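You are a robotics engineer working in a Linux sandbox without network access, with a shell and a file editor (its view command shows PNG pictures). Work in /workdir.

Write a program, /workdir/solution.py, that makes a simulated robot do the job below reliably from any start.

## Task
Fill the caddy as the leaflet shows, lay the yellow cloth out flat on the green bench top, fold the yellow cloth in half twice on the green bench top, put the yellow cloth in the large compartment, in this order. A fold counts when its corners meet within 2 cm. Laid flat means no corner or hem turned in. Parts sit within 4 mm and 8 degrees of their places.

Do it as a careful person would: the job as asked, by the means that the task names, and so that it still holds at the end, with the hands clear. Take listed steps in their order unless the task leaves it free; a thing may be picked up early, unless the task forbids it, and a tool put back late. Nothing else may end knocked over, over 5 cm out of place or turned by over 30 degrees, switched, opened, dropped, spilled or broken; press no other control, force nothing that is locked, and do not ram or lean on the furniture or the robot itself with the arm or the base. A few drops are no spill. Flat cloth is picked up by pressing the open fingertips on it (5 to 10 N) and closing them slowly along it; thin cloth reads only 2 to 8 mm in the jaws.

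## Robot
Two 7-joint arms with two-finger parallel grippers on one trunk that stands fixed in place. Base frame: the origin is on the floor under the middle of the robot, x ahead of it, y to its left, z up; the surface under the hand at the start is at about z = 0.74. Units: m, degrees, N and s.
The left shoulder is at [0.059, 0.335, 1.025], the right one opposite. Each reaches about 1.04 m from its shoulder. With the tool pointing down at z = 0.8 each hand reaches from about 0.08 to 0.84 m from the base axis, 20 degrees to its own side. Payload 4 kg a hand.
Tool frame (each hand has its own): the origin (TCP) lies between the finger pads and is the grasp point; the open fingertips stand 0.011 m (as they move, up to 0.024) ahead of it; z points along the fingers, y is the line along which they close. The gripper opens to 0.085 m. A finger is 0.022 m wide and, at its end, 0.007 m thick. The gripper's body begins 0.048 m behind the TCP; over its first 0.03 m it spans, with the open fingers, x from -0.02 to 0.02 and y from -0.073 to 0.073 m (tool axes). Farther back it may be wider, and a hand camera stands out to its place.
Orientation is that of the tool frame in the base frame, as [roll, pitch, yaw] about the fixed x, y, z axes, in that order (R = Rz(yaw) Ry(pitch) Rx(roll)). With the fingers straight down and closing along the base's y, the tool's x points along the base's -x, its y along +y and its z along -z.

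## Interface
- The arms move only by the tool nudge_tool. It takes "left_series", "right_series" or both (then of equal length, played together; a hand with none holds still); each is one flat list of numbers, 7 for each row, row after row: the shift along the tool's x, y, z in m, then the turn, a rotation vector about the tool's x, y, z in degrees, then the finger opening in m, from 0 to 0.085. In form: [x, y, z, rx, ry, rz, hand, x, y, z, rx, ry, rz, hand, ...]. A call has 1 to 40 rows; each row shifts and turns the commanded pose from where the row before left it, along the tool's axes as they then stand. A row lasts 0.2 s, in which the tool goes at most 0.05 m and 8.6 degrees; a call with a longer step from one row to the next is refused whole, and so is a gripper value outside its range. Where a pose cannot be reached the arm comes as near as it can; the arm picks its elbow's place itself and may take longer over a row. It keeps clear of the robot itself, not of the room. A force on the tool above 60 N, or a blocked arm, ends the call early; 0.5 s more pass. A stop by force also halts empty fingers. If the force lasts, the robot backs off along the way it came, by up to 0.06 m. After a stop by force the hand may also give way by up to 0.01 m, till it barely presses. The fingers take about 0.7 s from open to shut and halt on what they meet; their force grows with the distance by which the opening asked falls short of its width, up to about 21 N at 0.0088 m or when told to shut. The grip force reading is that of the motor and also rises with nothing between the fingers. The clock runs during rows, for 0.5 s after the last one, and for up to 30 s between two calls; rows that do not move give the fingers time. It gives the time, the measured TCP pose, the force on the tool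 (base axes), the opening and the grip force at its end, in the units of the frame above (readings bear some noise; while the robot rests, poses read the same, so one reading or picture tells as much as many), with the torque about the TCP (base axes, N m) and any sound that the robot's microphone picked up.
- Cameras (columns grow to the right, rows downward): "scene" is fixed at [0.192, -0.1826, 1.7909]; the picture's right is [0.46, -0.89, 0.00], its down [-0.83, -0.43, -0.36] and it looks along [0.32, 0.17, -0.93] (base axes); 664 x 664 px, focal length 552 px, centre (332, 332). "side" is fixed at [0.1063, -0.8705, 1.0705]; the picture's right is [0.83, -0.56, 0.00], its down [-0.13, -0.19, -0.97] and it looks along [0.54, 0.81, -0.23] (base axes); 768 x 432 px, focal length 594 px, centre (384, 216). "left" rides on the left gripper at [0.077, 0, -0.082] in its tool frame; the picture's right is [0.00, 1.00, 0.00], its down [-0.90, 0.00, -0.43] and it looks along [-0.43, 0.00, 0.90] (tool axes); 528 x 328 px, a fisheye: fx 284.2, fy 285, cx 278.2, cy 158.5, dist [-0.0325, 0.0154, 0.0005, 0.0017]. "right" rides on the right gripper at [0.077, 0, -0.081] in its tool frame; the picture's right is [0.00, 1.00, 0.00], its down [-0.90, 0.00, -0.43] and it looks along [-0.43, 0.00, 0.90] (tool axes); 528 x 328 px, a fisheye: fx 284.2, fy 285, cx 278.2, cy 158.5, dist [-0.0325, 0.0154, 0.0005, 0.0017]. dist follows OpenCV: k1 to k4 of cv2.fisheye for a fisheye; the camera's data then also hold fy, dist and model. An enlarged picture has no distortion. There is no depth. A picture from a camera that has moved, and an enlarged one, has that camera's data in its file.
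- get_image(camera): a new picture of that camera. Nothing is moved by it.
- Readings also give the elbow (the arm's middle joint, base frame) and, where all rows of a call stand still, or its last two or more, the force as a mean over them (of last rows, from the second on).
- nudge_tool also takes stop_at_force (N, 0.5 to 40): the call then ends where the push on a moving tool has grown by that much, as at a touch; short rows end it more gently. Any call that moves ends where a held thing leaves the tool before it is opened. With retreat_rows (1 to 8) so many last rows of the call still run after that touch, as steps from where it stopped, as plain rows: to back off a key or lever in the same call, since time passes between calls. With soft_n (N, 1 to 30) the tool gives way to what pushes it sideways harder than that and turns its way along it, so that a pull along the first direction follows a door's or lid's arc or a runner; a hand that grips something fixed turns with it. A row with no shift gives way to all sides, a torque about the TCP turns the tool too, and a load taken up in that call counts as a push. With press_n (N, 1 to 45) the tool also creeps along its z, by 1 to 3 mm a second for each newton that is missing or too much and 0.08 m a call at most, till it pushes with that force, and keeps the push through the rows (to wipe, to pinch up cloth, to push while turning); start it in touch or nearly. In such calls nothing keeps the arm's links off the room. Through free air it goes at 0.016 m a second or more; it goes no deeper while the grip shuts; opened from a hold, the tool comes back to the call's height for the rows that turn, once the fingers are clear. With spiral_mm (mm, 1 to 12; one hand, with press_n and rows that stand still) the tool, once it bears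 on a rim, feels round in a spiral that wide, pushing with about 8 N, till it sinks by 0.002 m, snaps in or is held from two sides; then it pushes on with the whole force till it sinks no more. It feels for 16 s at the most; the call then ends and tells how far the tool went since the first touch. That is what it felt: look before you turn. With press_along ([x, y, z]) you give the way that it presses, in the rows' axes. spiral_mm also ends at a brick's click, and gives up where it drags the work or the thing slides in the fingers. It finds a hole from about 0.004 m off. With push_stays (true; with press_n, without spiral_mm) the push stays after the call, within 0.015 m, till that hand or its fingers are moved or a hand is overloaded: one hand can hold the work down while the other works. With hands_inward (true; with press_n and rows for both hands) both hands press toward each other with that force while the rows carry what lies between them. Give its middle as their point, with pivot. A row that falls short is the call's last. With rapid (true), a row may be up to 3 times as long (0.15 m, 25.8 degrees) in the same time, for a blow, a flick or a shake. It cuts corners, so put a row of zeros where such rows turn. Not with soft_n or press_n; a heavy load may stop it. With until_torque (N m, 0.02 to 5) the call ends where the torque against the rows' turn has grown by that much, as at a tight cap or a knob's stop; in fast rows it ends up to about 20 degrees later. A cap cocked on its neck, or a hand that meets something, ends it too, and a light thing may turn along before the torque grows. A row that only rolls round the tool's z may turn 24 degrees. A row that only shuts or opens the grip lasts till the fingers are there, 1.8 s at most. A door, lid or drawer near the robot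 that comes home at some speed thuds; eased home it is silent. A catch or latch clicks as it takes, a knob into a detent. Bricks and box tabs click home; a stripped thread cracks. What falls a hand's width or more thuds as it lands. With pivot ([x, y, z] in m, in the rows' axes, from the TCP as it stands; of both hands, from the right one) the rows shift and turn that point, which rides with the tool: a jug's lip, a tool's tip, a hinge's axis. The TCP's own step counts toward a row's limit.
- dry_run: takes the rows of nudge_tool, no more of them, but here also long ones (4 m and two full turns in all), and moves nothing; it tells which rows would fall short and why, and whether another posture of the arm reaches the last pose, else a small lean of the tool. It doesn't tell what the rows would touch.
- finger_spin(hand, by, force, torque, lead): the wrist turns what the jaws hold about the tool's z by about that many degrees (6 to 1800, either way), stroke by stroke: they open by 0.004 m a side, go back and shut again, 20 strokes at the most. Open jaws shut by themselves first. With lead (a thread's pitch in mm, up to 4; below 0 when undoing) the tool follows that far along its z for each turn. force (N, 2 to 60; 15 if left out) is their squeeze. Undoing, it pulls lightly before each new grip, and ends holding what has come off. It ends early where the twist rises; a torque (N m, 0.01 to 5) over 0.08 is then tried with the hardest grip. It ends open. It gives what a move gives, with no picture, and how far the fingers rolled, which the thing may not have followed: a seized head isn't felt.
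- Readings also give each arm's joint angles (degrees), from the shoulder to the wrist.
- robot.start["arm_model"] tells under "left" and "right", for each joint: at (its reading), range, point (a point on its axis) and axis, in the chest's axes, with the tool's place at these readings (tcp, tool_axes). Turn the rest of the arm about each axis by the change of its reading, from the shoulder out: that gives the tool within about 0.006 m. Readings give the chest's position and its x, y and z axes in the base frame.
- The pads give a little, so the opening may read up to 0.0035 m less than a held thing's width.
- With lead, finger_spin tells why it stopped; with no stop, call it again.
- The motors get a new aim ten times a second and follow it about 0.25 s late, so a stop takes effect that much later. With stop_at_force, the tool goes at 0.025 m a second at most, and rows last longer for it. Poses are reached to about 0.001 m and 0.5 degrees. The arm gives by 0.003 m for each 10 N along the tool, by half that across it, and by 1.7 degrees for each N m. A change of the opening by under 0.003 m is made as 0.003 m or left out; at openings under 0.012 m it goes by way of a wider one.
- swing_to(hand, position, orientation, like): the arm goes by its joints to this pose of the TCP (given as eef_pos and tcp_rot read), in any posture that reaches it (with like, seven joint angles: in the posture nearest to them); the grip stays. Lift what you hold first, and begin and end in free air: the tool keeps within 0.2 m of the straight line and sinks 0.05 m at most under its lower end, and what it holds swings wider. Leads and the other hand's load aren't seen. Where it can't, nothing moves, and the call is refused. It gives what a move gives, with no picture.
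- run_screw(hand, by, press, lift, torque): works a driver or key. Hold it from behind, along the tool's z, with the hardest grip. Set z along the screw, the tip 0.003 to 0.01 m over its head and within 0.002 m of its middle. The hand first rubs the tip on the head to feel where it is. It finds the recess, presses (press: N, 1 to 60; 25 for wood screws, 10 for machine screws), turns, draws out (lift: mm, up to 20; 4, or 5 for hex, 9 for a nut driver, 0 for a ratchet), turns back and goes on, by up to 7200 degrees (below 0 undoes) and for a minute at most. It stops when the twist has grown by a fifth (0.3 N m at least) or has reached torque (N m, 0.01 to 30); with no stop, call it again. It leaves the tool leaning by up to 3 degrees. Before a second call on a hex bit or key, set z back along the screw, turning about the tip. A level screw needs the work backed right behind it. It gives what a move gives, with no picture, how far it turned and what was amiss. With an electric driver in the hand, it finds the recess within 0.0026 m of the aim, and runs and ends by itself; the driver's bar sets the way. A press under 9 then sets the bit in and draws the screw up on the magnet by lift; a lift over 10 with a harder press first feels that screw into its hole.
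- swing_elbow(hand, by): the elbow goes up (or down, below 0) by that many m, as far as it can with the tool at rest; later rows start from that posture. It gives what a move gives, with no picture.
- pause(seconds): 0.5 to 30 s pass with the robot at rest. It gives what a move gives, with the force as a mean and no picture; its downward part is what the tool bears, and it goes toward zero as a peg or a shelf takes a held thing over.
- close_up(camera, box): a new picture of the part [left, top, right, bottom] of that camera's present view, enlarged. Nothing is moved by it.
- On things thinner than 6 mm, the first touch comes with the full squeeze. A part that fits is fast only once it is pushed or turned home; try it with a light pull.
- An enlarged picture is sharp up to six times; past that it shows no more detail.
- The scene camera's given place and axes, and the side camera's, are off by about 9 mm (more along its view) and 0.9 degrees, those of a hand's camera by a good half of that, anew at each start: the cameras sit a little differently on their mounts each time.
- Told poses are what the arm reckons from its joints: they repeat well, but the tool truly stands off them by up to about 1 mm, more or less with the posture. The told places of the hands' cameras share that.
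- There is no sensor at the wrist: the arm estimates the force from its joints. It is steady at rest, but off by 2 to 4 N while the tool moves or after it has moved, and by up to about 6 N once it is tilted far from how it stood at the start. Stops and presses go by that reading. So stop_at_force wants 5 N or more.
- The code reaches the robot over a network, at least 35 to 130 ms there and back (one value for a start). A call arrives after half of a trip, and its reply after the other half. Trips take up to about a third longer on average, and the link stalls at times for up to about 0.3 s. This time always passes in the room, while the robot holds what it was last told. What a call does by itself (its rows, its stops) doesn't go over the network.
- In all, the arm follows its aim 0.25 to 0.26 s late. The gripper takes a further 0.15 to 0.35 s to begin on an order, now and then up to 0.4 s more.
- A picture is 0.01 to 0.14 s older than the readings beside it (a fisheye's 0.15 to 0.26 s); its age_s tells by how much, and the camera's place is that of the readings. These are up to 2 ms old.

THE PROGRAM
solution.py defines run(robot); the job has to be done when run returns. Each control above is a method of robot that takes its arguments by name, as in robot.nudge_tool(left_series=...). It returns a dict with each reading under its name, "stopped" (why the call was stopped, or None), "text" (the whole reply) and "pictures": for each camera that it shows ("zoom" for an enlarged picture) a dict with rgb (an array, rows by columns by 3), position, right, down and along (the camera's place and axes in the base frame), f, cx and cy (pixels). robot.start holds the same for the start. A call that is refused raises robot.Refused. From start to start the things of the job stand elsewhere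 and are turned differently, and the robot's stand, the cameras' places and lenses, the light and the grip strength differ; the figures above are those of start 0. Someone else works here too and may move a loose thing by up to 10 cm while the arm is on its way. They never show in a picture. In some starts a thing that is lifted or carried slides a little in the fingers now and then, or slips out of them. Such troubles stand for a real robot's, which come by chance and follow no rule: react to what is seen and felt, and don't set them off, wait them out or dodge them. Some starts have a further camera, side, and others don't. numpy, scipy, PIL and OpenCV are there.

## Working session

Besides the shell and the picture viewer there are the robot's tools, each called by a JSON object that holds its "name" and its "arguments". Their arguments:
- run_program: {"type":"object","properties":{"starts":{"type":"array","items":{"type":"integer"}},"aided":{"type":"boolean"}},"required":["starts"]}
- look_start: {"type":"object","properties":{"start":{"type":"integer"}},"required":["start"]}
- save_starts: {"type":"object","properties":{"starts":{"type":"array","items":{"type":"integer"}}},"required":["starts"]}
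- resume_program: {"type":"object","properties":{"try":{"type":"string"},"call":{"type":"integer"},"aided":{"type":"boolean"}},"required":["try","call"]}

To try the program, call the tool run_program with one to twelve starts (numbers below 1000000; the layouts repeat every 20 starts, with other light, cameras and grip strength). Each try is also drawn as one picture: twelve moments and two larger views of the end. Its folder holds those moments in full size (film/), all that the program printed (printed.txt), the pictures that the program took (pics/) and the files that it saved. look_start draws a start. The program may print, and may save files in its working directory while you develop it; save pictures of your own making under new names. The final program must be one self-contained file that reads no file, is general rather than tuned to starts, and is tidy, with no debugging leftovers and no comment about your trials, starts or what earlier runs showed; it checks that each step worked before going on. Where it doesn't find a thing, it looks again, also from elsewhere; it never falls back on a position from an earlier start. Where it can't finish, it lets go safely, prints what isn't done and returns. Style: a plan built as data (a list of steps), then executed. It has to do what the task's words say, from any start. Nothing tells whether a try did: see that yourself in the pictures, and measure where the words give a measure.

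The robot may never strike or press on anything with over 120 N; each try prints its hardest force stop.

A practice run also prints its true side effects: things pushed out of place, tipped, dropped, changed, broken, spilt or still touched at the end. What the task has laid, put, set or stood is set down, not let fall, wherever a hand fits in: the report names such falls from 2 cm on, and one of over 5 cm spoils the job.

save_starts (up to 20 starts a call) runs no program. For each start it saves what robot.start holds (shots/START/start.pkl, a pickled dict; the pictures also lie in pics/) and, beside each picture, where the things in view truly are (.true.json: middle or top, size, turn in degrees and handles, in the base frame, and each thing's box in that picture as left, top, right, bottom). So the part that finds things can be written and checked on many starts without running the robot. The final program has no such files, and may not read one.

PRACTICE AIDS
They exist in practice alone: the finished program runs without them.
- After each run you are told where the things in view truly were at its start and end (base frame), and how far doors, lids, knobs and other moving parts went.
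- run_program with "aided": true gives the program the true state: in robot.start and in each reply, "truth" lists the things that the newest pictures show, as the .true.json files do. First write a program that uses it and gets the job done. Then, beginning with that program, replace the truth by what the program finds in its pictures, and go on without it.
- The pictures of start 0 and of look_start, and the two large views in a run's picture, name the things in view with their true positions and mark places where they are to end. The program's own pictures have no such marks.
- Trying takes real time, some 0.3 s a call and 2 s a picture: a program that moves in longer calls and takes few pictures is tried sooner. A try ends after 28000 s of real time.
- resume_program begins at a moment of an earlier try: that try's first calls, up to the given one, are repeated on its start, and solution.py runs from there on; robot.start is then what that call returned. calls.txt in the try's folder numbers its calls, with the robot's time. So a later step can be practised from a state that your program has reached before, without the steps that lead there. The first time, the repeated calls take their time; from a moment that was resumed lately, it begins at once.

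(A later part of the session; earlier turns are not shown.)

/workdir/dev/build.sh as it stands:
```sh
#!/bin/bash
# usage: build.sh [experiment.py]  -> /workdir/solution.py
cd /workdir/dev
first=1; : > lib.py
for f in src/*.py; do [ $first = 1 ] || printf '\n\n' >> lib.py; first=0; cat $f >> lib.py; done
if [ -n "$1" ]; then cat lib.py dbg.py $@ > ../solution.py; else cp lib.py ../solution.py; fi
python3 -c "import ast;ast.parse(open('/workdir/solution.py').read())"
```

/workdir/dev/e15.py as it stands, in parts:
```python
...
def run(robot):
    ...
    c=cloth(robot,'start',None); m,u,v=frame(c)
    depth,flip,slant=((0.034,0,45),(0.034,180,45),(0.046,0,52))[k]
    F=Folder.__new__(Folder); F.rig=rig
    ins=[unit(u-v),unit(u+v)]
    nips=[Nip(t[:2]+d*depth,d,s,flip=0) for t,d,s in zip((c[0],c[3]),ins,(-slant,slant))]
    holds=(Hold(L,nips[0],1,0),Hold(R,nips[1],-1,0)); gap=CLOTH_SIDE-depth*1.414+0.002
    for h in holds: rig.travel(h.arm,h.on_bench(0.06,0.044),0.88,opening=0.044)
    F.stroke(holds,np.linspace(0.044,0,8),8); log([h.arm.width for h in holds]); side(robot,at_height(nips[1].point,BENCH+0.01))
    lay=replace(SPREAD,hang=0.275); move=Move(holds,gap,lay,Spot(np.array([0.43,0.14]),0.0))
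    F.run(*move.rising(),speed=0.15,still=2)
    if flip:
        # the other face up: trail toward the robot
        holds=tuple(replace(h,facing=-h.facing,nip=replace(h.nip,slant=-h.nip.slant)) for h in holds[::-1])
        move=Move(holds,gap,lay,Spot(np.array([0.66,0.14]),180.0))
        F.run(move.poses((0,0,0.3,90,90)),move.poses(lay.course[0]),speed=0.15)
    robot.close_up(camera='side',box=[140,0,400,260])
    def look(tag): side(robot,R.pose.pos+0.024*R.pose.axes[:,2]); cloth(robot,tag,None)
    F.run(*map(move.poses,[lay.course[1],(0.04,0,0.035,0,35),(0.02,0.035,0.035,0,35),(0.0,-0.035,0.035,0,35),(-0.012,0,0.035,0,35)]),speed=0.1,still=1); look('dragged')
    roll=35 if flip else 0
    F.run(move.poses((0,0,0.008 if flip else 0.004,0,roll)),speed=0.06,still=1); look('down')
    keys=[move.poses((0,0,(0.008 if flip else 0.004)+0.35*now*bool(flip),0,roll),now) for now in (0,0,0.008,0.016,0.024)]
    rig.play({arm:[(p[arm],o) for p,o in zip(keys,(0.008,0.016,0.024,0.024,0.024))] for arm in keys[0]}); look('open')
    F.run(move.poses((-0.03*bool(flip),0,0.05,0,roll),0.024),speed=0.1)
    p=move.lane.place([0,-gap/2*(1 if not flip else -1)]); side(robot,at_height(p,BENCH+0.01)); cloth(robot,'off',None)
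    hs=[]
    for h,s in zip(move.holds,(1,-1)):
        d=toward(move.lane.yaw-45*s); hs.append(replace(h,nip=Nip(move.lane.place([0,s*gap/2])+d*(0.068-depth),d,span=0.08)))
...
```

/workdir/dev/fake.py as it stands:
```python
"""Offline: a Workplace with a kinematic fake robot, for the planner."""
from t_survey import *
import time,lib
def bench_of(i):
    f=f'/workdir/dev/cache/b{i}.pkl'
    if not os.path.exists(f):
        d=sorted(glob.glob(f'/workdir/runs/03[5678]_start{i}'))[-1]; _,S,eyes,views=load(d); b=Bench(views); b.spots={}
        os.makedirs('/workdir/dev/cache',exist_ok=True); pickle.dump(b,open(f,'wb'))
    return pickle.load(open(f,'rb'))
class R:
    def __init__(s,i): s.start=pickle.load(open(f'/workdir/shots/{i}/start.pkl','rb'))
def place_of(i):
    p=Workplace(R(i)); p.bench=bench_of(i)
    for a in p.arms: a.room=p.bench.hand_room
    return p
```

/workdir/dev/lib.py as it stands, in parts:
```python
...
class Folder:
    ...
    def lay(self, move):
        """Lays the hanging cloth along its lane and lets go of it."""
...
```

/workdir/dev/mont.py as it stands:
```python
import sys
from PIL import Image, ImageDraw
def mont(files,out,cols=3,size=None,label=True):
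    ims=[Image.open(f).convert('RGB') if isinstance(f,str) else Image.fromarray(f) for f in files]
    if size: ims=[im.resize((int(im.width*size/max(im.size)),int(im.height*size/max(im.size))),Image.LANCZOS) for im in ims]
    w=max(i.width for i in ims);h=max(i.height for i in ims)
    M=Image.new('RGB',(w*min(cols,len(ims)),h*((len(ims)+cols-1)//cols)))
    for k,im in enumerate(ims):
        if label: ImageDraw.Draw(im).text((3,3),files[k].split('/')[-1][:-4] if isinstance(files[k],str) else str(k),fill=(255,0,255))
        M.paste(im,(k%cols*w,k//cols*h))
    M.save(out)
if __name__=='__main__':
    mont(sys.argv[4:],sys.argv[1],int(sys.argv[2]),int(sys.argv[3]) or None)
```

```bash
cd /workdir; cat dev/src/60_filling.py; cat dev/e13.py dev/e14.py; cat dev/lastn.sh
```

```text
# ---------------------------------------------------------------- filling the caddy

class Mishap(Exception):
    """Something went amiss that a fresh look and another go can mend."""


@dataclass(frozen=True)
class Grasp:
    """How a hand holds a part: pitched about the closing line, and `shift` off its middle toward the camera."""
    arm: Arm
    part: Part
    pitch: float
    shift: float

    def pose(self, spot, foot, roll=0.0):
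        """The tool's pose for the part at a Spot that is turned like the hand's heading; `roll` tips it on its side."""
        tips = [-self.shift, 0.0, self.part.tips + 0.008 * abs(toward(self.pitch)[1])]
        upright = with_tips_at(tips, 0.0, lean_toward((1.0, 0.0), self.pitch), self.part.gauge)
        turn = spin(spot.yaw) @ turn_matrix(np.radians([roll, 0.0, 0.0]))
        foot += abs(toward(roll)[1]) * self.part.size[1] / 2
        return Pose.from_axes(at_height(spot.xy, foot) + turn @ upright.pos, turn @ upright.axes)

    def strain(self, spot, roll):
        """The wrist's angle when it stands the part at a Spot, or None if it cannot."""
        postures = [self.arm.posture(self.pose(spot, BENCH + height, roll)) for height in (0.0, 0.07)]
        return None if any(joints is None for joints in postures) else float(np.degrees(postures[0][6]))

    def least_roll(self, spot, roll):
        """How much of a roll has to stay for the arm to reach a Spot."""
        return next((roll * share for share in (0.0, 0.3, 0.6) if self.strain(spot, roll * share) is not None), roll)

    def solid(self, points):
        """Points of the held part in the tool's frame."""
        pose = self.pose(Spot(np.zeros(2)), 0.0)
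        return (points - pose.pos) @ pose.axes


@dataclass(frozen=True)
class Transfer:
    grasp: Grasp
    source: Spot
    goal: Spot
    roll: float
    seats: bool
    cost: float


class Filler:
    """Takes parts from the bench to their places in the caddy."""

    PITCHES = (0, 7, -7, 14, -14, 22, -22)
    RELAY_COST = 10
    GOES = 10

    def __init__(self, place):
        self.place, self.rig, self.bench = place, place.rig, place.bench
        self.seated = []

    def fit(self, part):
        for _ in range(self.GOES):
            try:
                if self.attempt(part):
                    self.seated.append(part)
                    return
            except Mishap as mishap:
                print(f"{part.name}: {mishap}")
        raise Trouble(f"the {part.name} does not get into its place")

    def attempt(self, part):
        """Moves a part to its seat or to where the other hand can take it; tells whether it is seated."""
        self.find(part)
        transfer = self.plan(part)
        arm = transfer.grasp.arm
        self.examine(arm, part, transfer.source.yaw)
        transfer = self.plan(part)
        if transfer.grasp.arm is not arm:
            return False
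        grasp = self.pick(transfer.grasp, transfer.source)
        if not transfer.seats:
            self.set_down(grasp, transfer.goal)
            return False
        seat = self.sight_seat(grasp, transfer)
        if seat is None:
            self.set_down(grasp, transfer.source)
            self.place.survey(self.loose())
            raise Mishap("the caddy is not where it was")
        if not self.insert(grasp, seat, transfer.roll):
            self.rig.go(arm, arm.aim.shifted(0.03 * UP), speed=0.06)
            self.set_down(grasp, transfer.source)
            raise Mishap("it did not go home")
        return True

    def loose(self):
        return [part for part in PARTS if part not in self.seated]

    # ---- finding

    def find(self, part):
        for shift in ((0.0, 0.0), (-0.06, 0.03)):
            if part not in self.bench.spots:
                self.place.survey(self.loose(), shift)
        if part not in self.bench.spots:
            raise Trouble(f"the {part.name} is not in sight")

    def examine(self, arm, part, heading):
        """Measures from close by where a part stands."""
        for _ in range(3):
            guess = self.bench.spots.pop(part)
            view = self.place.look_at(arm, at_height(guess.xy, BENCH + 0.02), 0.17 + 0.4 * part.size[0], heading)
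            spot = self.bench.search([view], part, guess.xy, 0.2, 0.0015)
            if spot is None:
                raise Mishap("it is not where it was")
            fitted, share = fit_part(view, part, spot)
            self.bench.spots[part] = fitted if share > 0.4 else spot
            log('examine',part.name,round(share,2),off(part,fitted),off(part,spot))
            if share > 0.4 and length(spot.xy - guess.xy) < 0.04:
                return
        raise Trouble(f"the {part.name} does not stand as it should")

    # ---- planning

    def finger_room(self, grasp, spot):
        side = grasp.part.size[1] / 2 + 0.015
        fingers = block((-grasp.shift - 0.011, -grasp.shift + 0.011), (-side - 0.012, -side, side, side + 0.012), [0])
        return float(self.bench.room(spot.place(fingers), but=grasp.part).min())

    def ways(self, grasp, spot, step, rolls=(0,)):
        """The turns of a Spot, `step` apart, at which a grasp works, each with its roll and its wrist angle."""
        turned = [replace(spot, yaw=spot.yaw + turn) for turn in range(0, 360, step)]
        return [(way, roll, strain) for way in turned for roll in rolls
                if (strain := grasp.strain(way, roll)) is not None]

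    def transfer(self, arm, part, source, goal, seats):
        """The easiest way for an arm to take a part from one Spot to another, or None."""
        step = 30 if part.round else 180
        shifts = (0.035, 0.06) if part is DIVIDER else (0.0,) if part.round else (0.0, 0.03)
        rolls = (0,) if not seats else (12, -12) if part is DIVIDER else (6, -6, 9, -9)
        best = None
        for pitch, shift in itertools.product(self.PITCHES, shifts):
            grasp, base = Grasp(arm, part, pitch, shift), abs(pitch) + 150 * (shift - shifts[0])
            goals = self.ways(grasp, goal, 180 if seats else step, rolls) if not best or base < best.cost else []
            goals = [(end, roll, last, abs(grasp.least_roll(end, roll))) for end, roll, last in goals]
            for start, _, first in self.ways(grasp, source, step) if goals else []:
                cramped = 1200 * np.clip(0.012 - self.finger_room(grasp, start), 0.0, 0.03)
                for end, roll, last, slant in goals:
                    cost = base + cramped + abs(roll) / 10 + slant * (30 if part is DIVIDER else 2.5)
                    cost += (abs(first - last) + abs(first) / 2) / 100
                    if not best or cost < best.cost:
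                        best = Transfer(grasp, start, end, roll, seats, cost)
        return best

    def free_spots(self, part):
        """Spots on the open bench with room for a part and for fingers, those between the arms first."""
        near = np.array([0.48, 0.0])
        grid = block(np.arange(-0.3, 0.31, 0.03), np.arange(-0.39, 0.4, 0.03), [0.0])[:, :2] + near
        outline = block(np.linspace(-0.5, 0.5, 7) * part.size[0], np.array([-0.5, 0.5]) * part.size[1], [0.0])
        spots = []
        for yaw in (0,) if part.round else (0, 45, 90, 135):
            points = grid[:, None] + Spot(np.zeros(2), yaw).place(outline[:, :2])
            room = np.minimum(self.bench.room(points, but=part), self.bench.inset(points)).min(1)
            spots += [(length(xy - near) - 4 * min(gap, 0.06), Spot(xy, yaw)) for xy, gap in zip(grid, room) if gap > 0.03]
        return [spot for _, spot in sorted(spots, key=lambda pair: pair[0])]

    def plan(self, part):
        """A Transfer to the part's seat, or else to a Spot from which one is possible."""
        source, seat = self.bench.spots[part], part.seat_in(self.bench.caddy)
        arms = sorted(self.place.arms, key=lambda arm: length(arm.shoulder[:2] - seat.xy))
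        options = [way for arm in arms if (way := self.transfer(arm, part, source, seat, True))]
        if all(way.cost > self.RELAY_COST for way in options):
            relays = (self.relay(arms, part, source, spot, seat) for spot in self.free_spots(part)[:40])
            options += itertools.islice(filter(None, relays), 3)
        if not options:
            raise Trouble(f"no hand can bring the {part.name} to its place")
        return min(options, key=lambda way: way.cost)

    def relay(self, arms, part, source, spot, seat):
        """The first of two Transfers that seat a part by way of a Spot, with the cost of both, or None."""
        second = self.transfer(arms[0], part, spot, seat, True)
        firsts = [way for arm in arms if second and (way := self.transfer(arm, part, source, spot, False))]
        first = min(firsts, key=lambda way: way.cost, default=None)
        return first and replace(first, cost=first.cost + second.cost + self.RELAY_COST)

    # ---- handling

    def holds(self, grasp):
        return abs(grasp.arm.width - grasp.part.gauge) < 0.0025 + 0.06 * grasp.part.gauge

    def let_go(self, arm):
        self.rig.grip({arm: arm.width + 0.007}, 2)
        self.rig.go(arm, arm.aim.shifted(0.045 * UP), speed=0.12)

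    def pick(self, grasp, spot):
        """Grips a part where it stands; returns the grasp as it turned out."""
        arm, part, pose = grasp.arm, grasp.part, grasp.pose(spot, BENCH)
        spare = np.clip(2 * self.finger_room(grasp, spot) + 0.02, 0.012, 0.03)
        above = pose.shifted((part.size[2] - part.tips + 0.015) * UP)
        self.place.reach(arm, above, opening=part.size[1] + spare, still=3)
        found, share = fit_part(self.place.eyes[arm].look(), part, spot, (20, 10, 4))
        log('pre',part.name,round(share,2),(spot.local(found.xy)*1000).round(1),off(part,found))
        if share < 0.35 or length(found.xy - spot.xy) > 0.006:
            raise Mishap("it is not where it was")
        blocked = self.rig.feel(arm, pose, pose.pos[2])
        if not blocked or arm.pose.pos[2] < pose.pos[2] + 0.003:
            self.rig.trim(arm, pose)
            if self.clasp(grasp):
                hand = Spot(spot.xy + (arm.pose.pos - pose.pos)[:2], spot.yaw)
                found, share = fit_part(self.place.eyes[arm].look(), part, hand, (14, 8, 4))
                log('picked',part.name,arm.side,grasp.pitch,arm.width,round(share,2),(hand.local(found.xy)*1000).round(1),off(part,found))
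                del self.bench.spots[part]
                return replace(grasp, shift=grasp.shift + (hand.local(found.xy)[0] if share > 0.4 else 0.0))
        self.let_go(arm)
        raise Mishap("the fingers did not get hold of it")

    def clasp(self, grasp):
        self.rig.grip({grasp.arm: grasp.part.size[1]}, 2)
        self.rig.grip({grasp.arm: 0.0})
        return self.holds(grasp)

    def check_hold(self, grasp):
        if not self.holds(grasp):
            log('LOST',grasp.arm.width); show(grasp.arm); self.rig.robot.get_image(camera='scene'); log(tr(grasp.part))
            self.let_go(grasp.arm)
            raise Mishap("it slipped out of the fingers")

    def carry(self, grasp, spot, roll=0.0):
        """Carries the held part to just over a Spot."""
        arm = grasp.arm
        line = np.linspace(arm.aim.pos[:2], spot.xy, 20)
        height = 0.085 if self.bench.cloth.gap(line).min() < grasp.part.size[0] / 2 + 0.04 else 0.056
        goal = grasp.pose(spot, BENCH + 0.056, roll)
        self.rig.travel(arm, goal, goal.pos[2] + height - 0.056, speed=0.15, still=2)
        self.check_hold(grasp)

    def set_down(self, grasp, spot):
        arm, pose = grasp.arm, grasp.pose(spot, BENCH)
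        self.carry(grasp, spot)
        self.rig.feel(arm, pose.shifted(-0.002 * UP), pose.pos[2])
        self.rig.bear_down(arm, [arm.aim] * 5, 6)
        log('set',grasp.part.name,round((arm.pose.pos[2]-pose.pos[2])*1000,1))
        self.let_go(arm)
        self.bench.spots[grasp.part] = spot

    def sight_seat(self, grasp, transfer):
        """Carries the part over its seat and looks at the caddy; returns the seat as it lies now, or None."""
        arm, views = grasp.arm, []
        self.carry(grasp, transfer.goal, transfer.roll)
        over = arm.aim
        for pose in (over.shifted(at_height(shift * toward(over.heading), 0.0)) for shift in (0.0, 0.04, -0.04)):
            if views and not arm.can_run([pose]):
                continue
            if views:
                self.rig.go(arm, pose, speed=0.1, still=2)
            views.append(self.place.eyes[arm].look(None, [grasp.solid(grasp.part.shape[0])]))
            caddy = fit_caddy(views, self.bench.caddy, (16, 8, 6, 3, 2))
            log('hover',caddy and offc(caddy), 'in hand',inhand(grasp),transfer.roll,grasp.least_roll(transfer.goal,transfer.roll))
            if caddy is not None:
                self.bench.caddy, seat = caddy, grasp.part.seat_in(caddy)
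                return replace(seat, yaw=transfer.goal.yaw + wrap(seat.yaw - transfer.goal.yaw, 180))
        return None

    def insert(self, grasp, seat, roll):
        """Dips the part's low edge into the seat, slides it against the seat's side and rights it there.

        Returns whether it is home; if not, it is in the hand.
        """
        arm, part = grasp.arm, grasp.part
        side, last = np.sign(roll), grasp.least_roll(seat, roll)
        home = grasp.pose(seat, CADDY_FLOOR, last)

        def pose(x, y, tilt, foot):
            return grasp.pose(replace(seat, xy=seat.place([x, side * y])), foot, tilt)

        sweep = 0.0 if part.round else 0.0025
        entry = pose(sweep, 0.0025, roll, CADDY_FLOOR)
        self.rig.go(arm, entry.at(arm.aim.pos[2]), speed=0.05)
        self.rig.feel(arm, entry.shifted((part.rim - 0.004) * UP), entry.pos[2] + part.rim)
        foot = CADDY_FLOOR + arm.pose.pos[2] - entry.pos[2]
        rows = (0, 2, 7, 9, 15, 21, 24, 30)
        course = np.array([(sweep, 0.0025, roll), (sweep, 0.0025, roll), (-sweep, 0.0025, roll), (0, 0.0025, roll),
                           (0, -0.0028, roll), (0, -0.002, last), (0, 0, last), (0, 0, last)])
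        steps = np.array([np.interp(range(rows[-1]), rows, values) for values in course.T]).T
        self.rig.bear_down(arm, [pose(*step, foot) for step in steps], 6)
        if arm.pose.pos[2] > home.pos[2] + 0.0015:
            self.rig.bear_down(arm, [arm.aim] * 8, 9)
        log('foot',round((foot-CADDY_FLOOR)*1000,1),'left',round((arm.pose.pos[2]-home.pos[2])*1000,1),arm.force,inhand(grasp))
        self.check_hold(grasp)
        if arm.pose.pos[2] > home.pos[2] + 0.009:
            return False
        rise = self.feel_top(grasp, home)
        self.rig.robot.get_image(camera=arm.side)
        t=tr(part); c=truth('wooden caddy'); log('SEATED',part.name,'rise',round(rise*1000,1),t and ((Spot(np.array(c['centre'][:2]),c['yaw']).local(t['centre'])-part.seat[:2])*1000).round(1),t and round((t['centre'][2]-part.size[2]/2-CADDY_FLOOR)*1000),t and t.get('tilt'),'caddy',offc(self.bench.caddy))
        if abs(rise) < 0.0025:
            return True
        self.rig.grip({arm: part.size[1] + 0.012})
        self.rig.feel(arm, home.shifted(rise * UP), home.pos[2] + rise)
        self.clasp(grasp)
        self.check_hold(grasp)
        return False

    def feel_top(self, grasp, home):
        """Lets go and taps the part's top with the shut fingers; returns how far above its place that is."""
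        arm, part = grasp.arm, grasp.part
        tap = home.shifted((part.size[2] - part.tips + fingertip(0.0) - fingertip(part.gauge)) * UP)
        self.rig.grip({arm: arm.width + 0.007}, 2)
        self.rig.go(arm, tap.shifted(0.018 * UP), speed=0.08)
        self.rig.grip({arm: 0.0})
        self.rig.feel(arm, tap.shifted(-0.005 * UP), tap.pos[2])
        rise = arm.pose.pos[2] - tap.pos[2]
        self.rig.go(arm, tap.shifted(0.02 * UP), speed=0.08)
        return rise
def run(robot):
  robot=Spy(robot)
  try:
    place=Workplace(robot); place.get_ready(); f=Filler(place)
    for p in PARTS: f.fit(p)
    log('FILLED',robot.n); del SHOTS[:]
    c=Folder(place); log('home',c.home); c.GOES=8
    s=c.spread(); s=c.fold(s,FIRST_FOLD,2); s=c.fold(s,SECOND_FOLD,1)
  except (Trouble,Mishap) as e: log('TROUBLE',e); print(e)
  except Exception as e:
    import traceback; log(traceback.format_exc())
  finally: save_shots()
def run(robot):
  robot=Spy(robot)
  try:
    place=Workplace(robot); place.get_ready(); f=Filler(place)
    log('FILLED',robot.n); del SHOTS[:]
    c=Folder(place); log('home',c.home); c.GOES=8
    s=c.spread(); s=c.fold(s,FIRST_FOLD,2); s=c.fold(s,SECOND_FOLD,1)
  except (Trouble,Mishap) as e: log('TROUBLE',e); print(e)
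  except Exception as e:
    import traceback; log(traceback.format_exc())
  finally: save_shots()
#!/bin/bash
# lastn.sh N pattern cols size: logs of the newest N runs and a montage of their own pictures matching pattern
cd /workdir/dev; python3 - "$@" <<'PY'
import sys,glob,pickle,os,re
from mont import mont
n=int(sys.argv[1]); pat=sys.argv[2] if len(sys.argv)>2 else ''; ims=[]
if os.path.exists('/workdir/my/a.png'): os.remove('/workdir/my/a.png')
for d in sorted(glob.glob('/workdir/runs/*'))[-n:]:
    print('==',d[14:]); print(''.join(l[:230].rstrip()+'\n' for l in open(d+'/log.txt') if not re.search(os.environ.get('SKIP','^$'),l)),end='')
    if pat and os.path.exists(d+'/shots.pkl'): ims+=[s['pic']['rgb'] for s in pickle.load(open(d+'/shots.pkl','rb')) if re.search(pat,s['cam'])]
if ims: mont(ims[-int(os.environ.get('NMAX',24)):],'/workdir/my/a.png',int(sys.argv[3]),int(sys.argv[4]))
PY
```

```bash
cd /workdir/dev; head -c 1500 ../runs/049_start0/log.txt; echo; sed -i 's/0\.035,0,35)/0.035,0,20)/g; s/roll=35 if flip else 0/roll=20 if flip else 0/; s/np.array(\[0.43,0.14\]),0.0/np.array([0.46,0.14]),0.0/; s/np.array(\[0.66,0.14\]),180.0/np.array([0.62,0.14]),180.0/' e15.py; ./build.sh common2.py e15.py; echo 0 > counter
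```

```text
[230] variant 1
[230] start [[0.402, 0.241, 0.741], [0.693, 0.261, 0.741], [0.714, -0.031, 0.744], [0.424, -0.047, 0.75]] open 0.99 top 0.75 d [292, 293, 291, 289, 414, 409]
[242] [0.0019, 0.0024]
[252] the right arm cannot reach [ 0.65  -0.028  0.794]
```

{"name": "resume_program", "arguments": {"try": "041_start0", "call": 112, "aided": true}}

```text
start 0: the program ran to its end; ended at 277 s after 26 calls; force stops 0; side effects: caddy brush black on the floor; caddy dauber on the floor; caddy tin on the floor; picture: runs/050_start0/film.png
truly, at the start (base frame, m): wooden caddy middle [0.602, -0.34, 0.755], turned 97.0 degrees; divider middle [0.385, 0.171, 0.758], turned -89.0 degrees; cream shoe brush middle [0.63, -0.097, 0.759], turned 122.0 degrees; black shoe brush middle [0.472, 0.231, 0.759], turned -76.0 degrees; round dauber middle [0.569, 0.365, 0.758], turned 64.0 degrees; red wax tin middle [0.533, 0.113, 0.752], turned -120.0 degrees; yellow cloth middle [0.663, 0.229, 0.763], its own corners [[0.652, 0.242, 0.741], [0.665, 0.139, 0.741], [0.658, 0.328, 0.757], [0.635, 0.34, 0.741]], 21% lying open; green bench top top [0.68, -0.1, 0.74], turned -90.0 degrees; large compartment top [0.544, -0.348, 0.746], turned 97.0 degrees
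truly, at the end (base frame, m): wooden caddy middle [0.602, -0.34, 0.755], turned 97.0 degrees; divider middle [0.375, 0.355, 0.744], turned -98.0 degrees; cream shoe brush middle [0.631, -0.097, 0.759], turned 121.0 degrees; round dauber middle [0.271, 0.933, 0.017], turned 158.0 degrees; red wax tin middle [0.287, 0.566, 0.012], turned -48.0 degrees; yellow cloth middle [0.55, 0.108, 0.742], its own corners [[0.408, 0.244, 0.741], [0.697, 0.251, 0.741], [0.693, -0.042, 0.746], [0.41, -0.029, 0.744]], 97% lying open; green bench top top [0.68, -0.1, 0.74], turned -90.0 degrees; large compartment top [0.544, -0.348, 0.746], turned 97.0 degrees
```

{"name": "resume_program", "arguments": {"try": "041_start0", "call": 112, "aided": true}}

```text
start 0: the program ran to its end; ended at 287 s after 26 calls; force stops 0; side effects: caddy brush black on the floor; caddy dauber on the floor; caddy tin on the floor; picture: runs/051_start0/film.png
truly, at the start (base frame, m): wooden caddy middle [0.602, -0.34, 0.755], turned 97.0 degrees; divider middle [0.385, 0.171, 0.758], turned -89.0 degrees; cream shoe brush middle [0.63, -0.097, 0.759], turned 122.0 degrees; black shoe brush middle [0.472, 0.231, 0.759], turned -76.0 degrees; round dauber middle [0.569, 0.365, 0.758], turned 64.0 degrees; red wax tin middle [0.533, 0.113, 0.752], turned -120.0 degrees; yellow cloth middle [0.663, 0.229, 0.763], its own corners [[0.652, 0.242, 0.741], [0.665, 0.139, 0.741], [0.658, 0.328, 0.757], [0.635, 0.34, 0.741]], 21% lying open; green bench top top [0.68, -0.1, 0.74], turned -90.0 degrees; large compartment top [0.544, -0.348, 0.746], turned 97.0 degrees
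truly, at the end (base frame, m): wooden caddy middle [0.602, -0.34, 0.755], turned 97.0 degrees; divider middle [0.375, 0.355, 0.744], turned -98.0 degrees; cream shoe brush middle [0.631, -0.097, 0.759], turned 121.0 degrees; round dauber middle [0.271, 0.933, 0.017], turned 158.0 degrees; red wax tin middle [0.287, 0.566, 0.012], turned -48.0 degrees; yellow cloth middle [0.538, 0.127, 0.742], its own corners [[0.689, 0.251, 0.754], [0.398, 0.28, 0.744], [0.384, -0.014, 0.741], [0.674, -0.026, 0.745]], 99% lying open; green bench top top [0.68, -0.1, 0.74], turned -90.0 degrees; large compartment top [0.544, -0.348, 0.746], turned 97.0 degrees
```

```bash
cd /workdir/dev; NMAX=24 ./lastn.sh 2 'side|left' 6 300
```

```text
== 050_start0
[230] variant 0
[230] start [[0.402, 0.241, 0.741], [0.693, 0.261, 0.741], [0.714, -0.031, 0.744], [0.424, -0.047, 0.75]] open 0.99 top 0.75 d [292, 293, 291, 289, 414, 409]
[242] [0.0019, 0.0024]
[255] dragged [[0.448, 0.263, 0.769], [0.715, 0.27, 0.741], [0.709, -0.022, 0.746], [0.445, 0.016, 0.779]] open 0.96 top 0.78 d [269, 292, 269, 247, 387, 373]
[257] down [[0.46, 0.263, 0.74], [0.717, 0.27, 0.741], [0.709, -0.022, 0.746], [0.458, 0.019, 0.751]] open 0.93 top 0.754 d [257, 292, 254, 244, 378, 361]
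[260] open [[0.459, 0.267, 0.743], [0.718, 0.27, 0.741], [0.708, -0.023, 0.746], [0.457, 0.018, 0.752]] open 0.91 top 0.759 d [259, 293, 254, 249, 382, 363]
[262] off [[0.441, 0.276, 0.741], [0.718, 0.27, 0.741], [0.709, -0.023, 0.746], [0.442, 0.003, 0.744]] open 0.95 top 0.754 d [277, 293, 268, 273, 402, 384]
[270]   ! 21 nudge_tool stopped in row 2 (right hand): the held thing left the tool; the commanded pose is now the measured one {}
[277] end [[0.408, 0.244, 0.741], [0.697, 0.251, 0.741], [0.693, -0.042, 0.746], [0.41, -0.029, 0.744]] open 0.97 top 0.751 d [289, 293, 283, 273, 404, 401]
== 051_start0
[230] variant 1
[230] start [[0.402, 0.241, 0.741], [0.693, 0.261, 0.741], [0.714, -0.031, 0.744], [0.424, -0.047, 0.75]] open 0.99 top 0.75 d [292, 293, 291, 289, 414, 409]
[242] [0.0019, 0.0024]
[260] dragged [[0.634, 0.259, 0.769], [0.381, 0.294, 0.751], [0.365, 0.0, 0.741], [0.635, 0.016, 0.78]] open 0.95 top 0.78 d [256, 295, 273, 243, 374, 378]
[262] down [[0.623, 0.259, 0.744], [0.381, 0.294, 0.751], [0.365, 0.0, 0.741], [0.623, 0.016, 0.753]] open 0.9 top 0.763 d [245, 295, 259, 243, 366, 369]
[268] open [[0.616, 0.254, 0.754], [0.381, 0.294, 0.751], [0.365, 0.0, 0.741], [0.63, 0.019, 0.764]] open 0.93 top 0.766 d [238, 295, 267, 236, 357, 371]
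[270] off [[0.667, 0.268, 0.756], [0.381, 0.294, 0.751], [0.365, 0.0, 0.741], [0.641, 0.007, 0.755]] open 0.97 top 0.756 d [287, 295, 276, 262, 404, 387]
[287] end [[0.689, 0.251, 0.754], [0.398, 0.28, 0.744], [0.384, -0.014, 0.741], [0.674, -0.026, 0.745]] open 0.99 top 0.754 d [293, 294, 290, 278, 404, 412]
```

View /workdir/my/a.png

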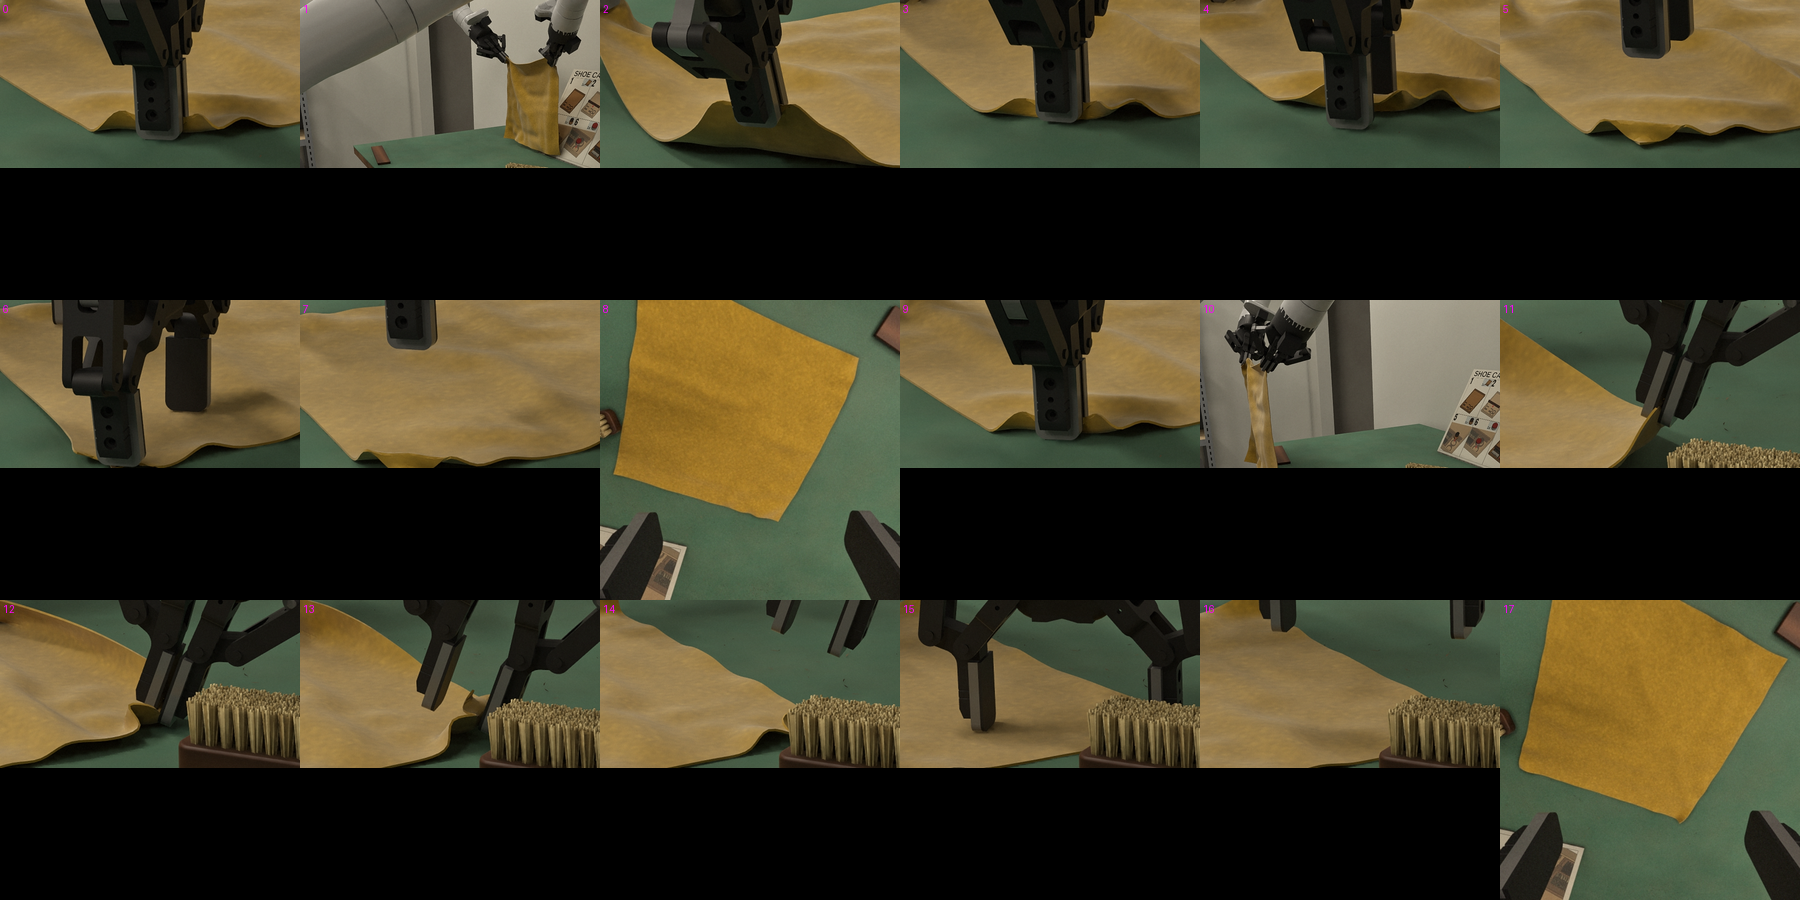

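```bash
cd /workdir
ls runs/047_start22; for s in 22 30 31 32 35; do echo == $s; grep -n -B2 -A3 'LOST' runs/047_start$s/log.txt | cut -c1-330 | head -24; done
```

```text
calls.txt
film
film.png
log.txt
pics
printed.txt
sheets.pkl
shots.pkl
solution.py
== 22
15-[124] picked black brush right 0 0.0308 0.92 [0.7 0.2] ([-1.9, -0.3], -0.2)
16-[126]   ! 75 nudge_tool stopped in row 12 (right hand): the held thing left the tool; the commanded pose is now the measured one {}
17:[126] LOST 0.0
18-[126]  right pos [ 0.4415 -0.1523  0.8457] h 119.0 err [0. 0. 0.] F [-1.6  2.1  0.7] w 0.0 q [ 54.  37.  47. 107. -36.  54. -50.]
19-[126] {'name': 'black shoe brush', 'centre': [0.466, -0.06, 0.757], 'size': [0.12, 0.035, 0.038], 'yaw': 148.0, 'tilt': 95, 'foot_top_z': [0.738, 0.776]}
20-[160] examine black brush 0.46 ([-2.0, 4.2], 0.5) ([3.6, 6.7], 2.0)
== 30
3-[46] picked divider right 0 0.008 1.0 [-0.1 -0.1] ([-0.8, 0.3], 0.3)
4-[47]   ! 31 nudge_tool stopped in row 5 (right hand): the held thing left the tool; the commanded pose is now the measured one {}
5:[47] LOST 0.0
6-[47]  right pos [0.5024 0.2247 0.8652] h 89.1 err [0. 0. 0.] F [1.2 0.4 0.1] w 0.0 q [  54.   69.   20.   21.  -19.   91. -138.]
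7-[47] {'name': 'divider', 'centre': [0.501, 0.284, 0.758], 'size': [0.214, 0.008, 0.036], 'yaw': -91.0, 'tilt': 0, 'foot_top_z': [0.74, 0.776]}
8-[49] TROUBLE the right arm cannot reach [0.502 0.225 0.91 ]
== 31
18-[156] picked black brush right 0 0.0309 0.88 [-0.   0.1] ([-0.6, 0.4], -0.1)
19-[157]   ! 83 nudge_tool stopped in row 4 (right hand): the held thing left the tool; the commanded pose is now the measured one {}
20:[157] LOST 0.0
21-[157]  right pos [ 0.3731 -0.0695  0.8452] h 163.1 err [0. 0. 0.] F [0.2 1.3 0.4] w 0.0 q [ 51.  29.  16. 111. -12.  41. -45.]
22-[157] {'name': 'black shoe brush', 'centre': [0.362, -0.042, 0.759], 'size': [0.12, 0.035, 0.038], 'yaw': -12.0, 'tilt': 0, 'foot_top_z': [0.74, 0.778]}
23-[190] examine black brush 0.92 ([-0.9, 0.4], -0.1) ([2.1, -0.6], 2.0)
== 32
9-[84] picked cream brush right 0 0.0312 0.97 [-0.1  0.2] ([-0.7, -0.5], -0.2)
10-[87]   ! 53 nudge_tool stopped in row 10 (right hand): the held thing left the tool; the commanded pose is now the measured one {}
11:[87] LOST 0.0
12-[87]  right pos [ 0.6789 -0.1334  0.8463] h -176.5 err [0. 0. 0.] F [ 1.9  0.8 -1.8] w 0.0 q [ 13.  55.  -7.  56.   2.  67. -14.]
13-[87] {'name': 'cream shoe brush', 'centre': [0.636, -0.029, 0.757], 'size': [0.12, 0.035, 0.038], 'yaw': 162.0, 'tilt': 95, 'foot_top_z': [0.738, 0.776]}
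14-[119] examine cream brush 0.43 ([4.7, 2.7], 0.4) ([3.3, 5.6], -2.0)
== 35
3-[57] picked divider right 0 0.008 0.86 [-1.8 -0.1] ([-1.8, 0.2], 0.5)
4-[59]   ! 31 nudge_tool stopped in row 7 (right hand): the held thing left the tool; the commanded pose is now the measured one {}
5:[59] LOST 0.0
6-[59]  right pos [0.4399 0.1182 0.8346] h -89.5 err [0. 0. 0.] F [0.1 1.8 3.2] w 0.0 q [ 37.  51. -26.  73.  25.  61.  24.]
7-[59] {'name': 'divider', 'centre': [0.426, 0.149, 0.758], 'size': [0.214, 0.008, 0.036], 'yaw': -89.0, 'tilt': 0, 'foot_top_z': [0.74, 0.776]}
8-[93] examine divider 1.0 ([-0.5, 0.4], 0.1) ([7.5, 0.0], 2.0)
--
10-[104] picked divider right 0 0.008 1.0 [-0.5  0.3] ([0.9, 0.3], 0.2)
11-[106]   ! 56 nudge_tool stopped in row 7 (right hand): the held thing left the tool; the commanded pose is now the measured one {}
12:[106] LOST 0.0
13-[106]  right pos [0.4504 0.0796 0.8359] h -88.4 err [0. 0. 0.] F [-0.3  3.6  1.4] w 0.0 q [ 36.  47. -21.  79.  20.  56.  30.]
14-[106] {'name': 'divider', 'centre': [0.439, 0.105, 0.758], 'size': [0.214, 0.008, 0.036], 'yaw': -89.0, 'tilt': 0, 'foot_top_z': [0.74, 0.776]}
15-[140] examine divider 0.98 ([0.1, -0.1], 0.6) ([7.5, -0.5], 2.0)
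```

```bash
cd /workdir; cat runs/047_start22/calls.txt | sed -n 48,82p | cut -c1-200; cat runs/047_start22/printed.txt | head
```

```text
48 82.5 s nudge_tool
49 83.6 s nudge_tool
50 85.2 s nudge_tool
51 86.2 s nudge_tool
52 86.3 s close_up
53 91.5 s nudge_tool
54 91.6 s get_image
55 92.4 s nudge_tool
56 95.3 s nudge_tool
57 101.9 s nudge_tool
58 104.2 s nudge_tool
59 105.2 s nudge_tool
60 106.6 s nudge_tool
61 108.3 s nudge_tool
62 109.3 s nudge_tool
63 109.3 s get_image
64 113.1 s nudge_tool
65 113.2 s close_up
66 116.2 s nudge_tool
67 116.2 s close_up
68 118.3 s nudge_tool
69 119.2 s nudge_tool
70 120.2 s nudge_tool
71 121.2 s nudge_tool
72 122.6 s nudge_tool
73 123.6 s nudge_tool
74 123.7 s close_up
75 126.5 s nudge_tool
76 126.6 s get_image
77 128.5 s nudge_tool
78 129.6 s nudge_tool
79 134.4 s nudge_tool
80 138.4 s nudge_tool
81 138.5 s get_image
82 141.9 s nudge_tool
black brush: it slipped out of the fingers
black brush: the fingers did not get hold of it
black brush: it is not where it was
black brush: it is not where it was
black brush: it is not where it was
black brush: the fingers did not get hold of it
black brush: it is not where it was
black brush: the fingers did not get hold of it
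black brush: it is not where it was
black brush: it is not where it was
```

```bash
cd /workdir; grep -v -E 'examine|pre |picked|hover|foot |SEATED|set |pairs|laid' runs/047_start26/log.txt | cut -c1-250 | tail -22; cat runs/045_start0/log.txt | cut -c1-200 | tail -5; cat dev/t11.py | head -40
```

```text
[355] move [('left', -1, 0, [0.548, 0.216]), ('right', -1, 10, [0.561, 0.055])] 0.161 [0.42 0.02] 0.0
[371]   lifted [0.0022, 0.0083] [0.0022, 0.0083]
[398] SEE 3 cover 0.49 size [282. 223.] flaw 0.112  | open 0.49 top 0.779 d 60 201 207 216 152 271
[398] move [('right', 1, 0, [0.416, -0.081]), ('left', -1, 10, [0.55, 0.031])] 0.174 [ 0.64 -0.01] 180.0
[416]   lifted [0.0061, 0.0025] [0.0029, 0.0025]
[425] taut False 0.174 0.216 [array([-0.4,  1.9,  0.4]), array([-0.7, -1.7,  0.2])]
[450] SEE 4 cover 0.54 size [267. 249.] flaw 0.104  | open 0.54 top 0.776 d 37 247 263 249 216 245
[450] move [('left', 1, 0, [0.491, 0.004]), ('right', 1, -10, [0.624, -0.081])] 0.157 [ 0.42 -0.01] 0.0
[467]   lifted [0.0014, 0.0029] [0.0014, 0.0029]
[479]   ! 227 nudge_tool stopped in row 29 (left hand): the held thing left the tool; the commanded pose is now the measured one {}
[486] MISHAP it slipped out of the fingers
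[499] SEE 5 cover 0.54 size [286. 236.] flaw 0.109  | open 0.54 top 0.772 d 36 233 217 245 204 244
[499] move [('right', 1, 10, [0.467, -0.125]), ('left', 1, 0, [0.598, -0.014])] 0.171 [0.66 0.05] 180.0
[520]   lifted [0.004, 0.0025] [0.004, 0.0025]
[528] taut False 0.171 0.215 [array([-2.8,  1. , -0.6]), array([-0.9, -1.6, -0.3])]
[557] SEE 6 cover 0.57 size [259. 257.] flaw 0.101  | open 0.56 top 0.769 d 37 214 258 263 232 283
[557] move [('left', -1, -10, [0.639, 0.135]), ('right', -1, 0, [0.501, 0.061])] 0.157 [ 0.4  -0.01] 0.0
[570] MISHAP the right hand did not get there
[577] SEE 7 cover 0.56 size [259. 256.] flaw 0.108  | open 0.56 top 0.769 d 37 214 258 263 232 283
[577] move [('left', -1, -10, [0.635, 0.135]), ('right', -1, 0, [0.497, 0.063])] 0.155 [ 0.4  -0.01] 0.0
[586] MISHAP the right hand did not get there
[586] TROUBLE the cloth does not come to lie flat
[293] pinched [[0.662, 0.232, 0.741], [0.663, 0.22, 0.742], [0.683, -0.001, 0.752], [0.682, -0.001, 0.741]] open 0.41 top 0.772 d [12, 222, 11, 234, 234, 222]
[296] up [[0.666, 0.121, 0.774], [0.663, 0.121, 0.788], [0.676, 0.099, 0.776], [0.665, 0.119, 0.775]] open 0.06 top 0.923 d [14, 28, 23, 2, 24, 13]
[296]  left pos [0.6008 0.1115 0.919 ] h 4.2 err [-0.7  1.5 -4.6] F [-0.14  1.57 -0.7 ] w 0.004 q [  2.  51. -46.  65.  34.  77. 132.]
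[303] down [[0.659, 0.254, 0.752], [0.656, 0.244, 0.748], [0.667, 0.248, 0.741], [0.656, 0.255, 0.75]] open 0.25 top 0.773 d [11, 14, 16, 4, 15, 11]
[313] end [[0.659, 0.254, 0.752], [0.656, 0.245, 0.748], [0.667, 0.248, 0.741], [0.656, 0.255, 0.75]] open 0.26 top 0.761 d [10, 13, 16, 4, 15, 10]
from fake import *
import sys
class C:
    def __init__(s,d):
        s.corner,s.cell,s.seen=d['corner'],d['cell'],d['seen']; s.tint=np.float32(d['tint'])
    tones=Chart.tones; cells=Chart.cells; read=Chart.read; gaps=Chart.gaps; opened=Chart.opened; outlines=Chart.outlines; filled=Chart.filled
def sheet_of(d):
    c=C(d); c.red,c.blue,c.light=c.tones(0.7); return Sheet(c,c.outlines(is_yellow(c))[0])
lib.log=print
if __name__=='__main__':
  d=glob.glob('/workdir/runs/'+sys.argv[1])[0]; S,M=pickle.load(open(d+'/sheets.pkl','rb'))
  f=Folder(place_of(int(d.split('start')[1])%20))
  f.perform=lambda m,g=None: print('  ->',[(h.arm.side,h.facing,h.pitch,h.nip.point.round(3).tolist()) for h in m.holds],round(m.gap,3),m.lane)
  for k,d in enumerate(S):
    s=sheet_of(d); print(k,round(s.cover,2),[(round(c.trust,2),round(s.straight(c,1),2),round(s.straight(c,-1),2)) for c in s.corners if c.trust>0.15]); f.open_out(s)
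```

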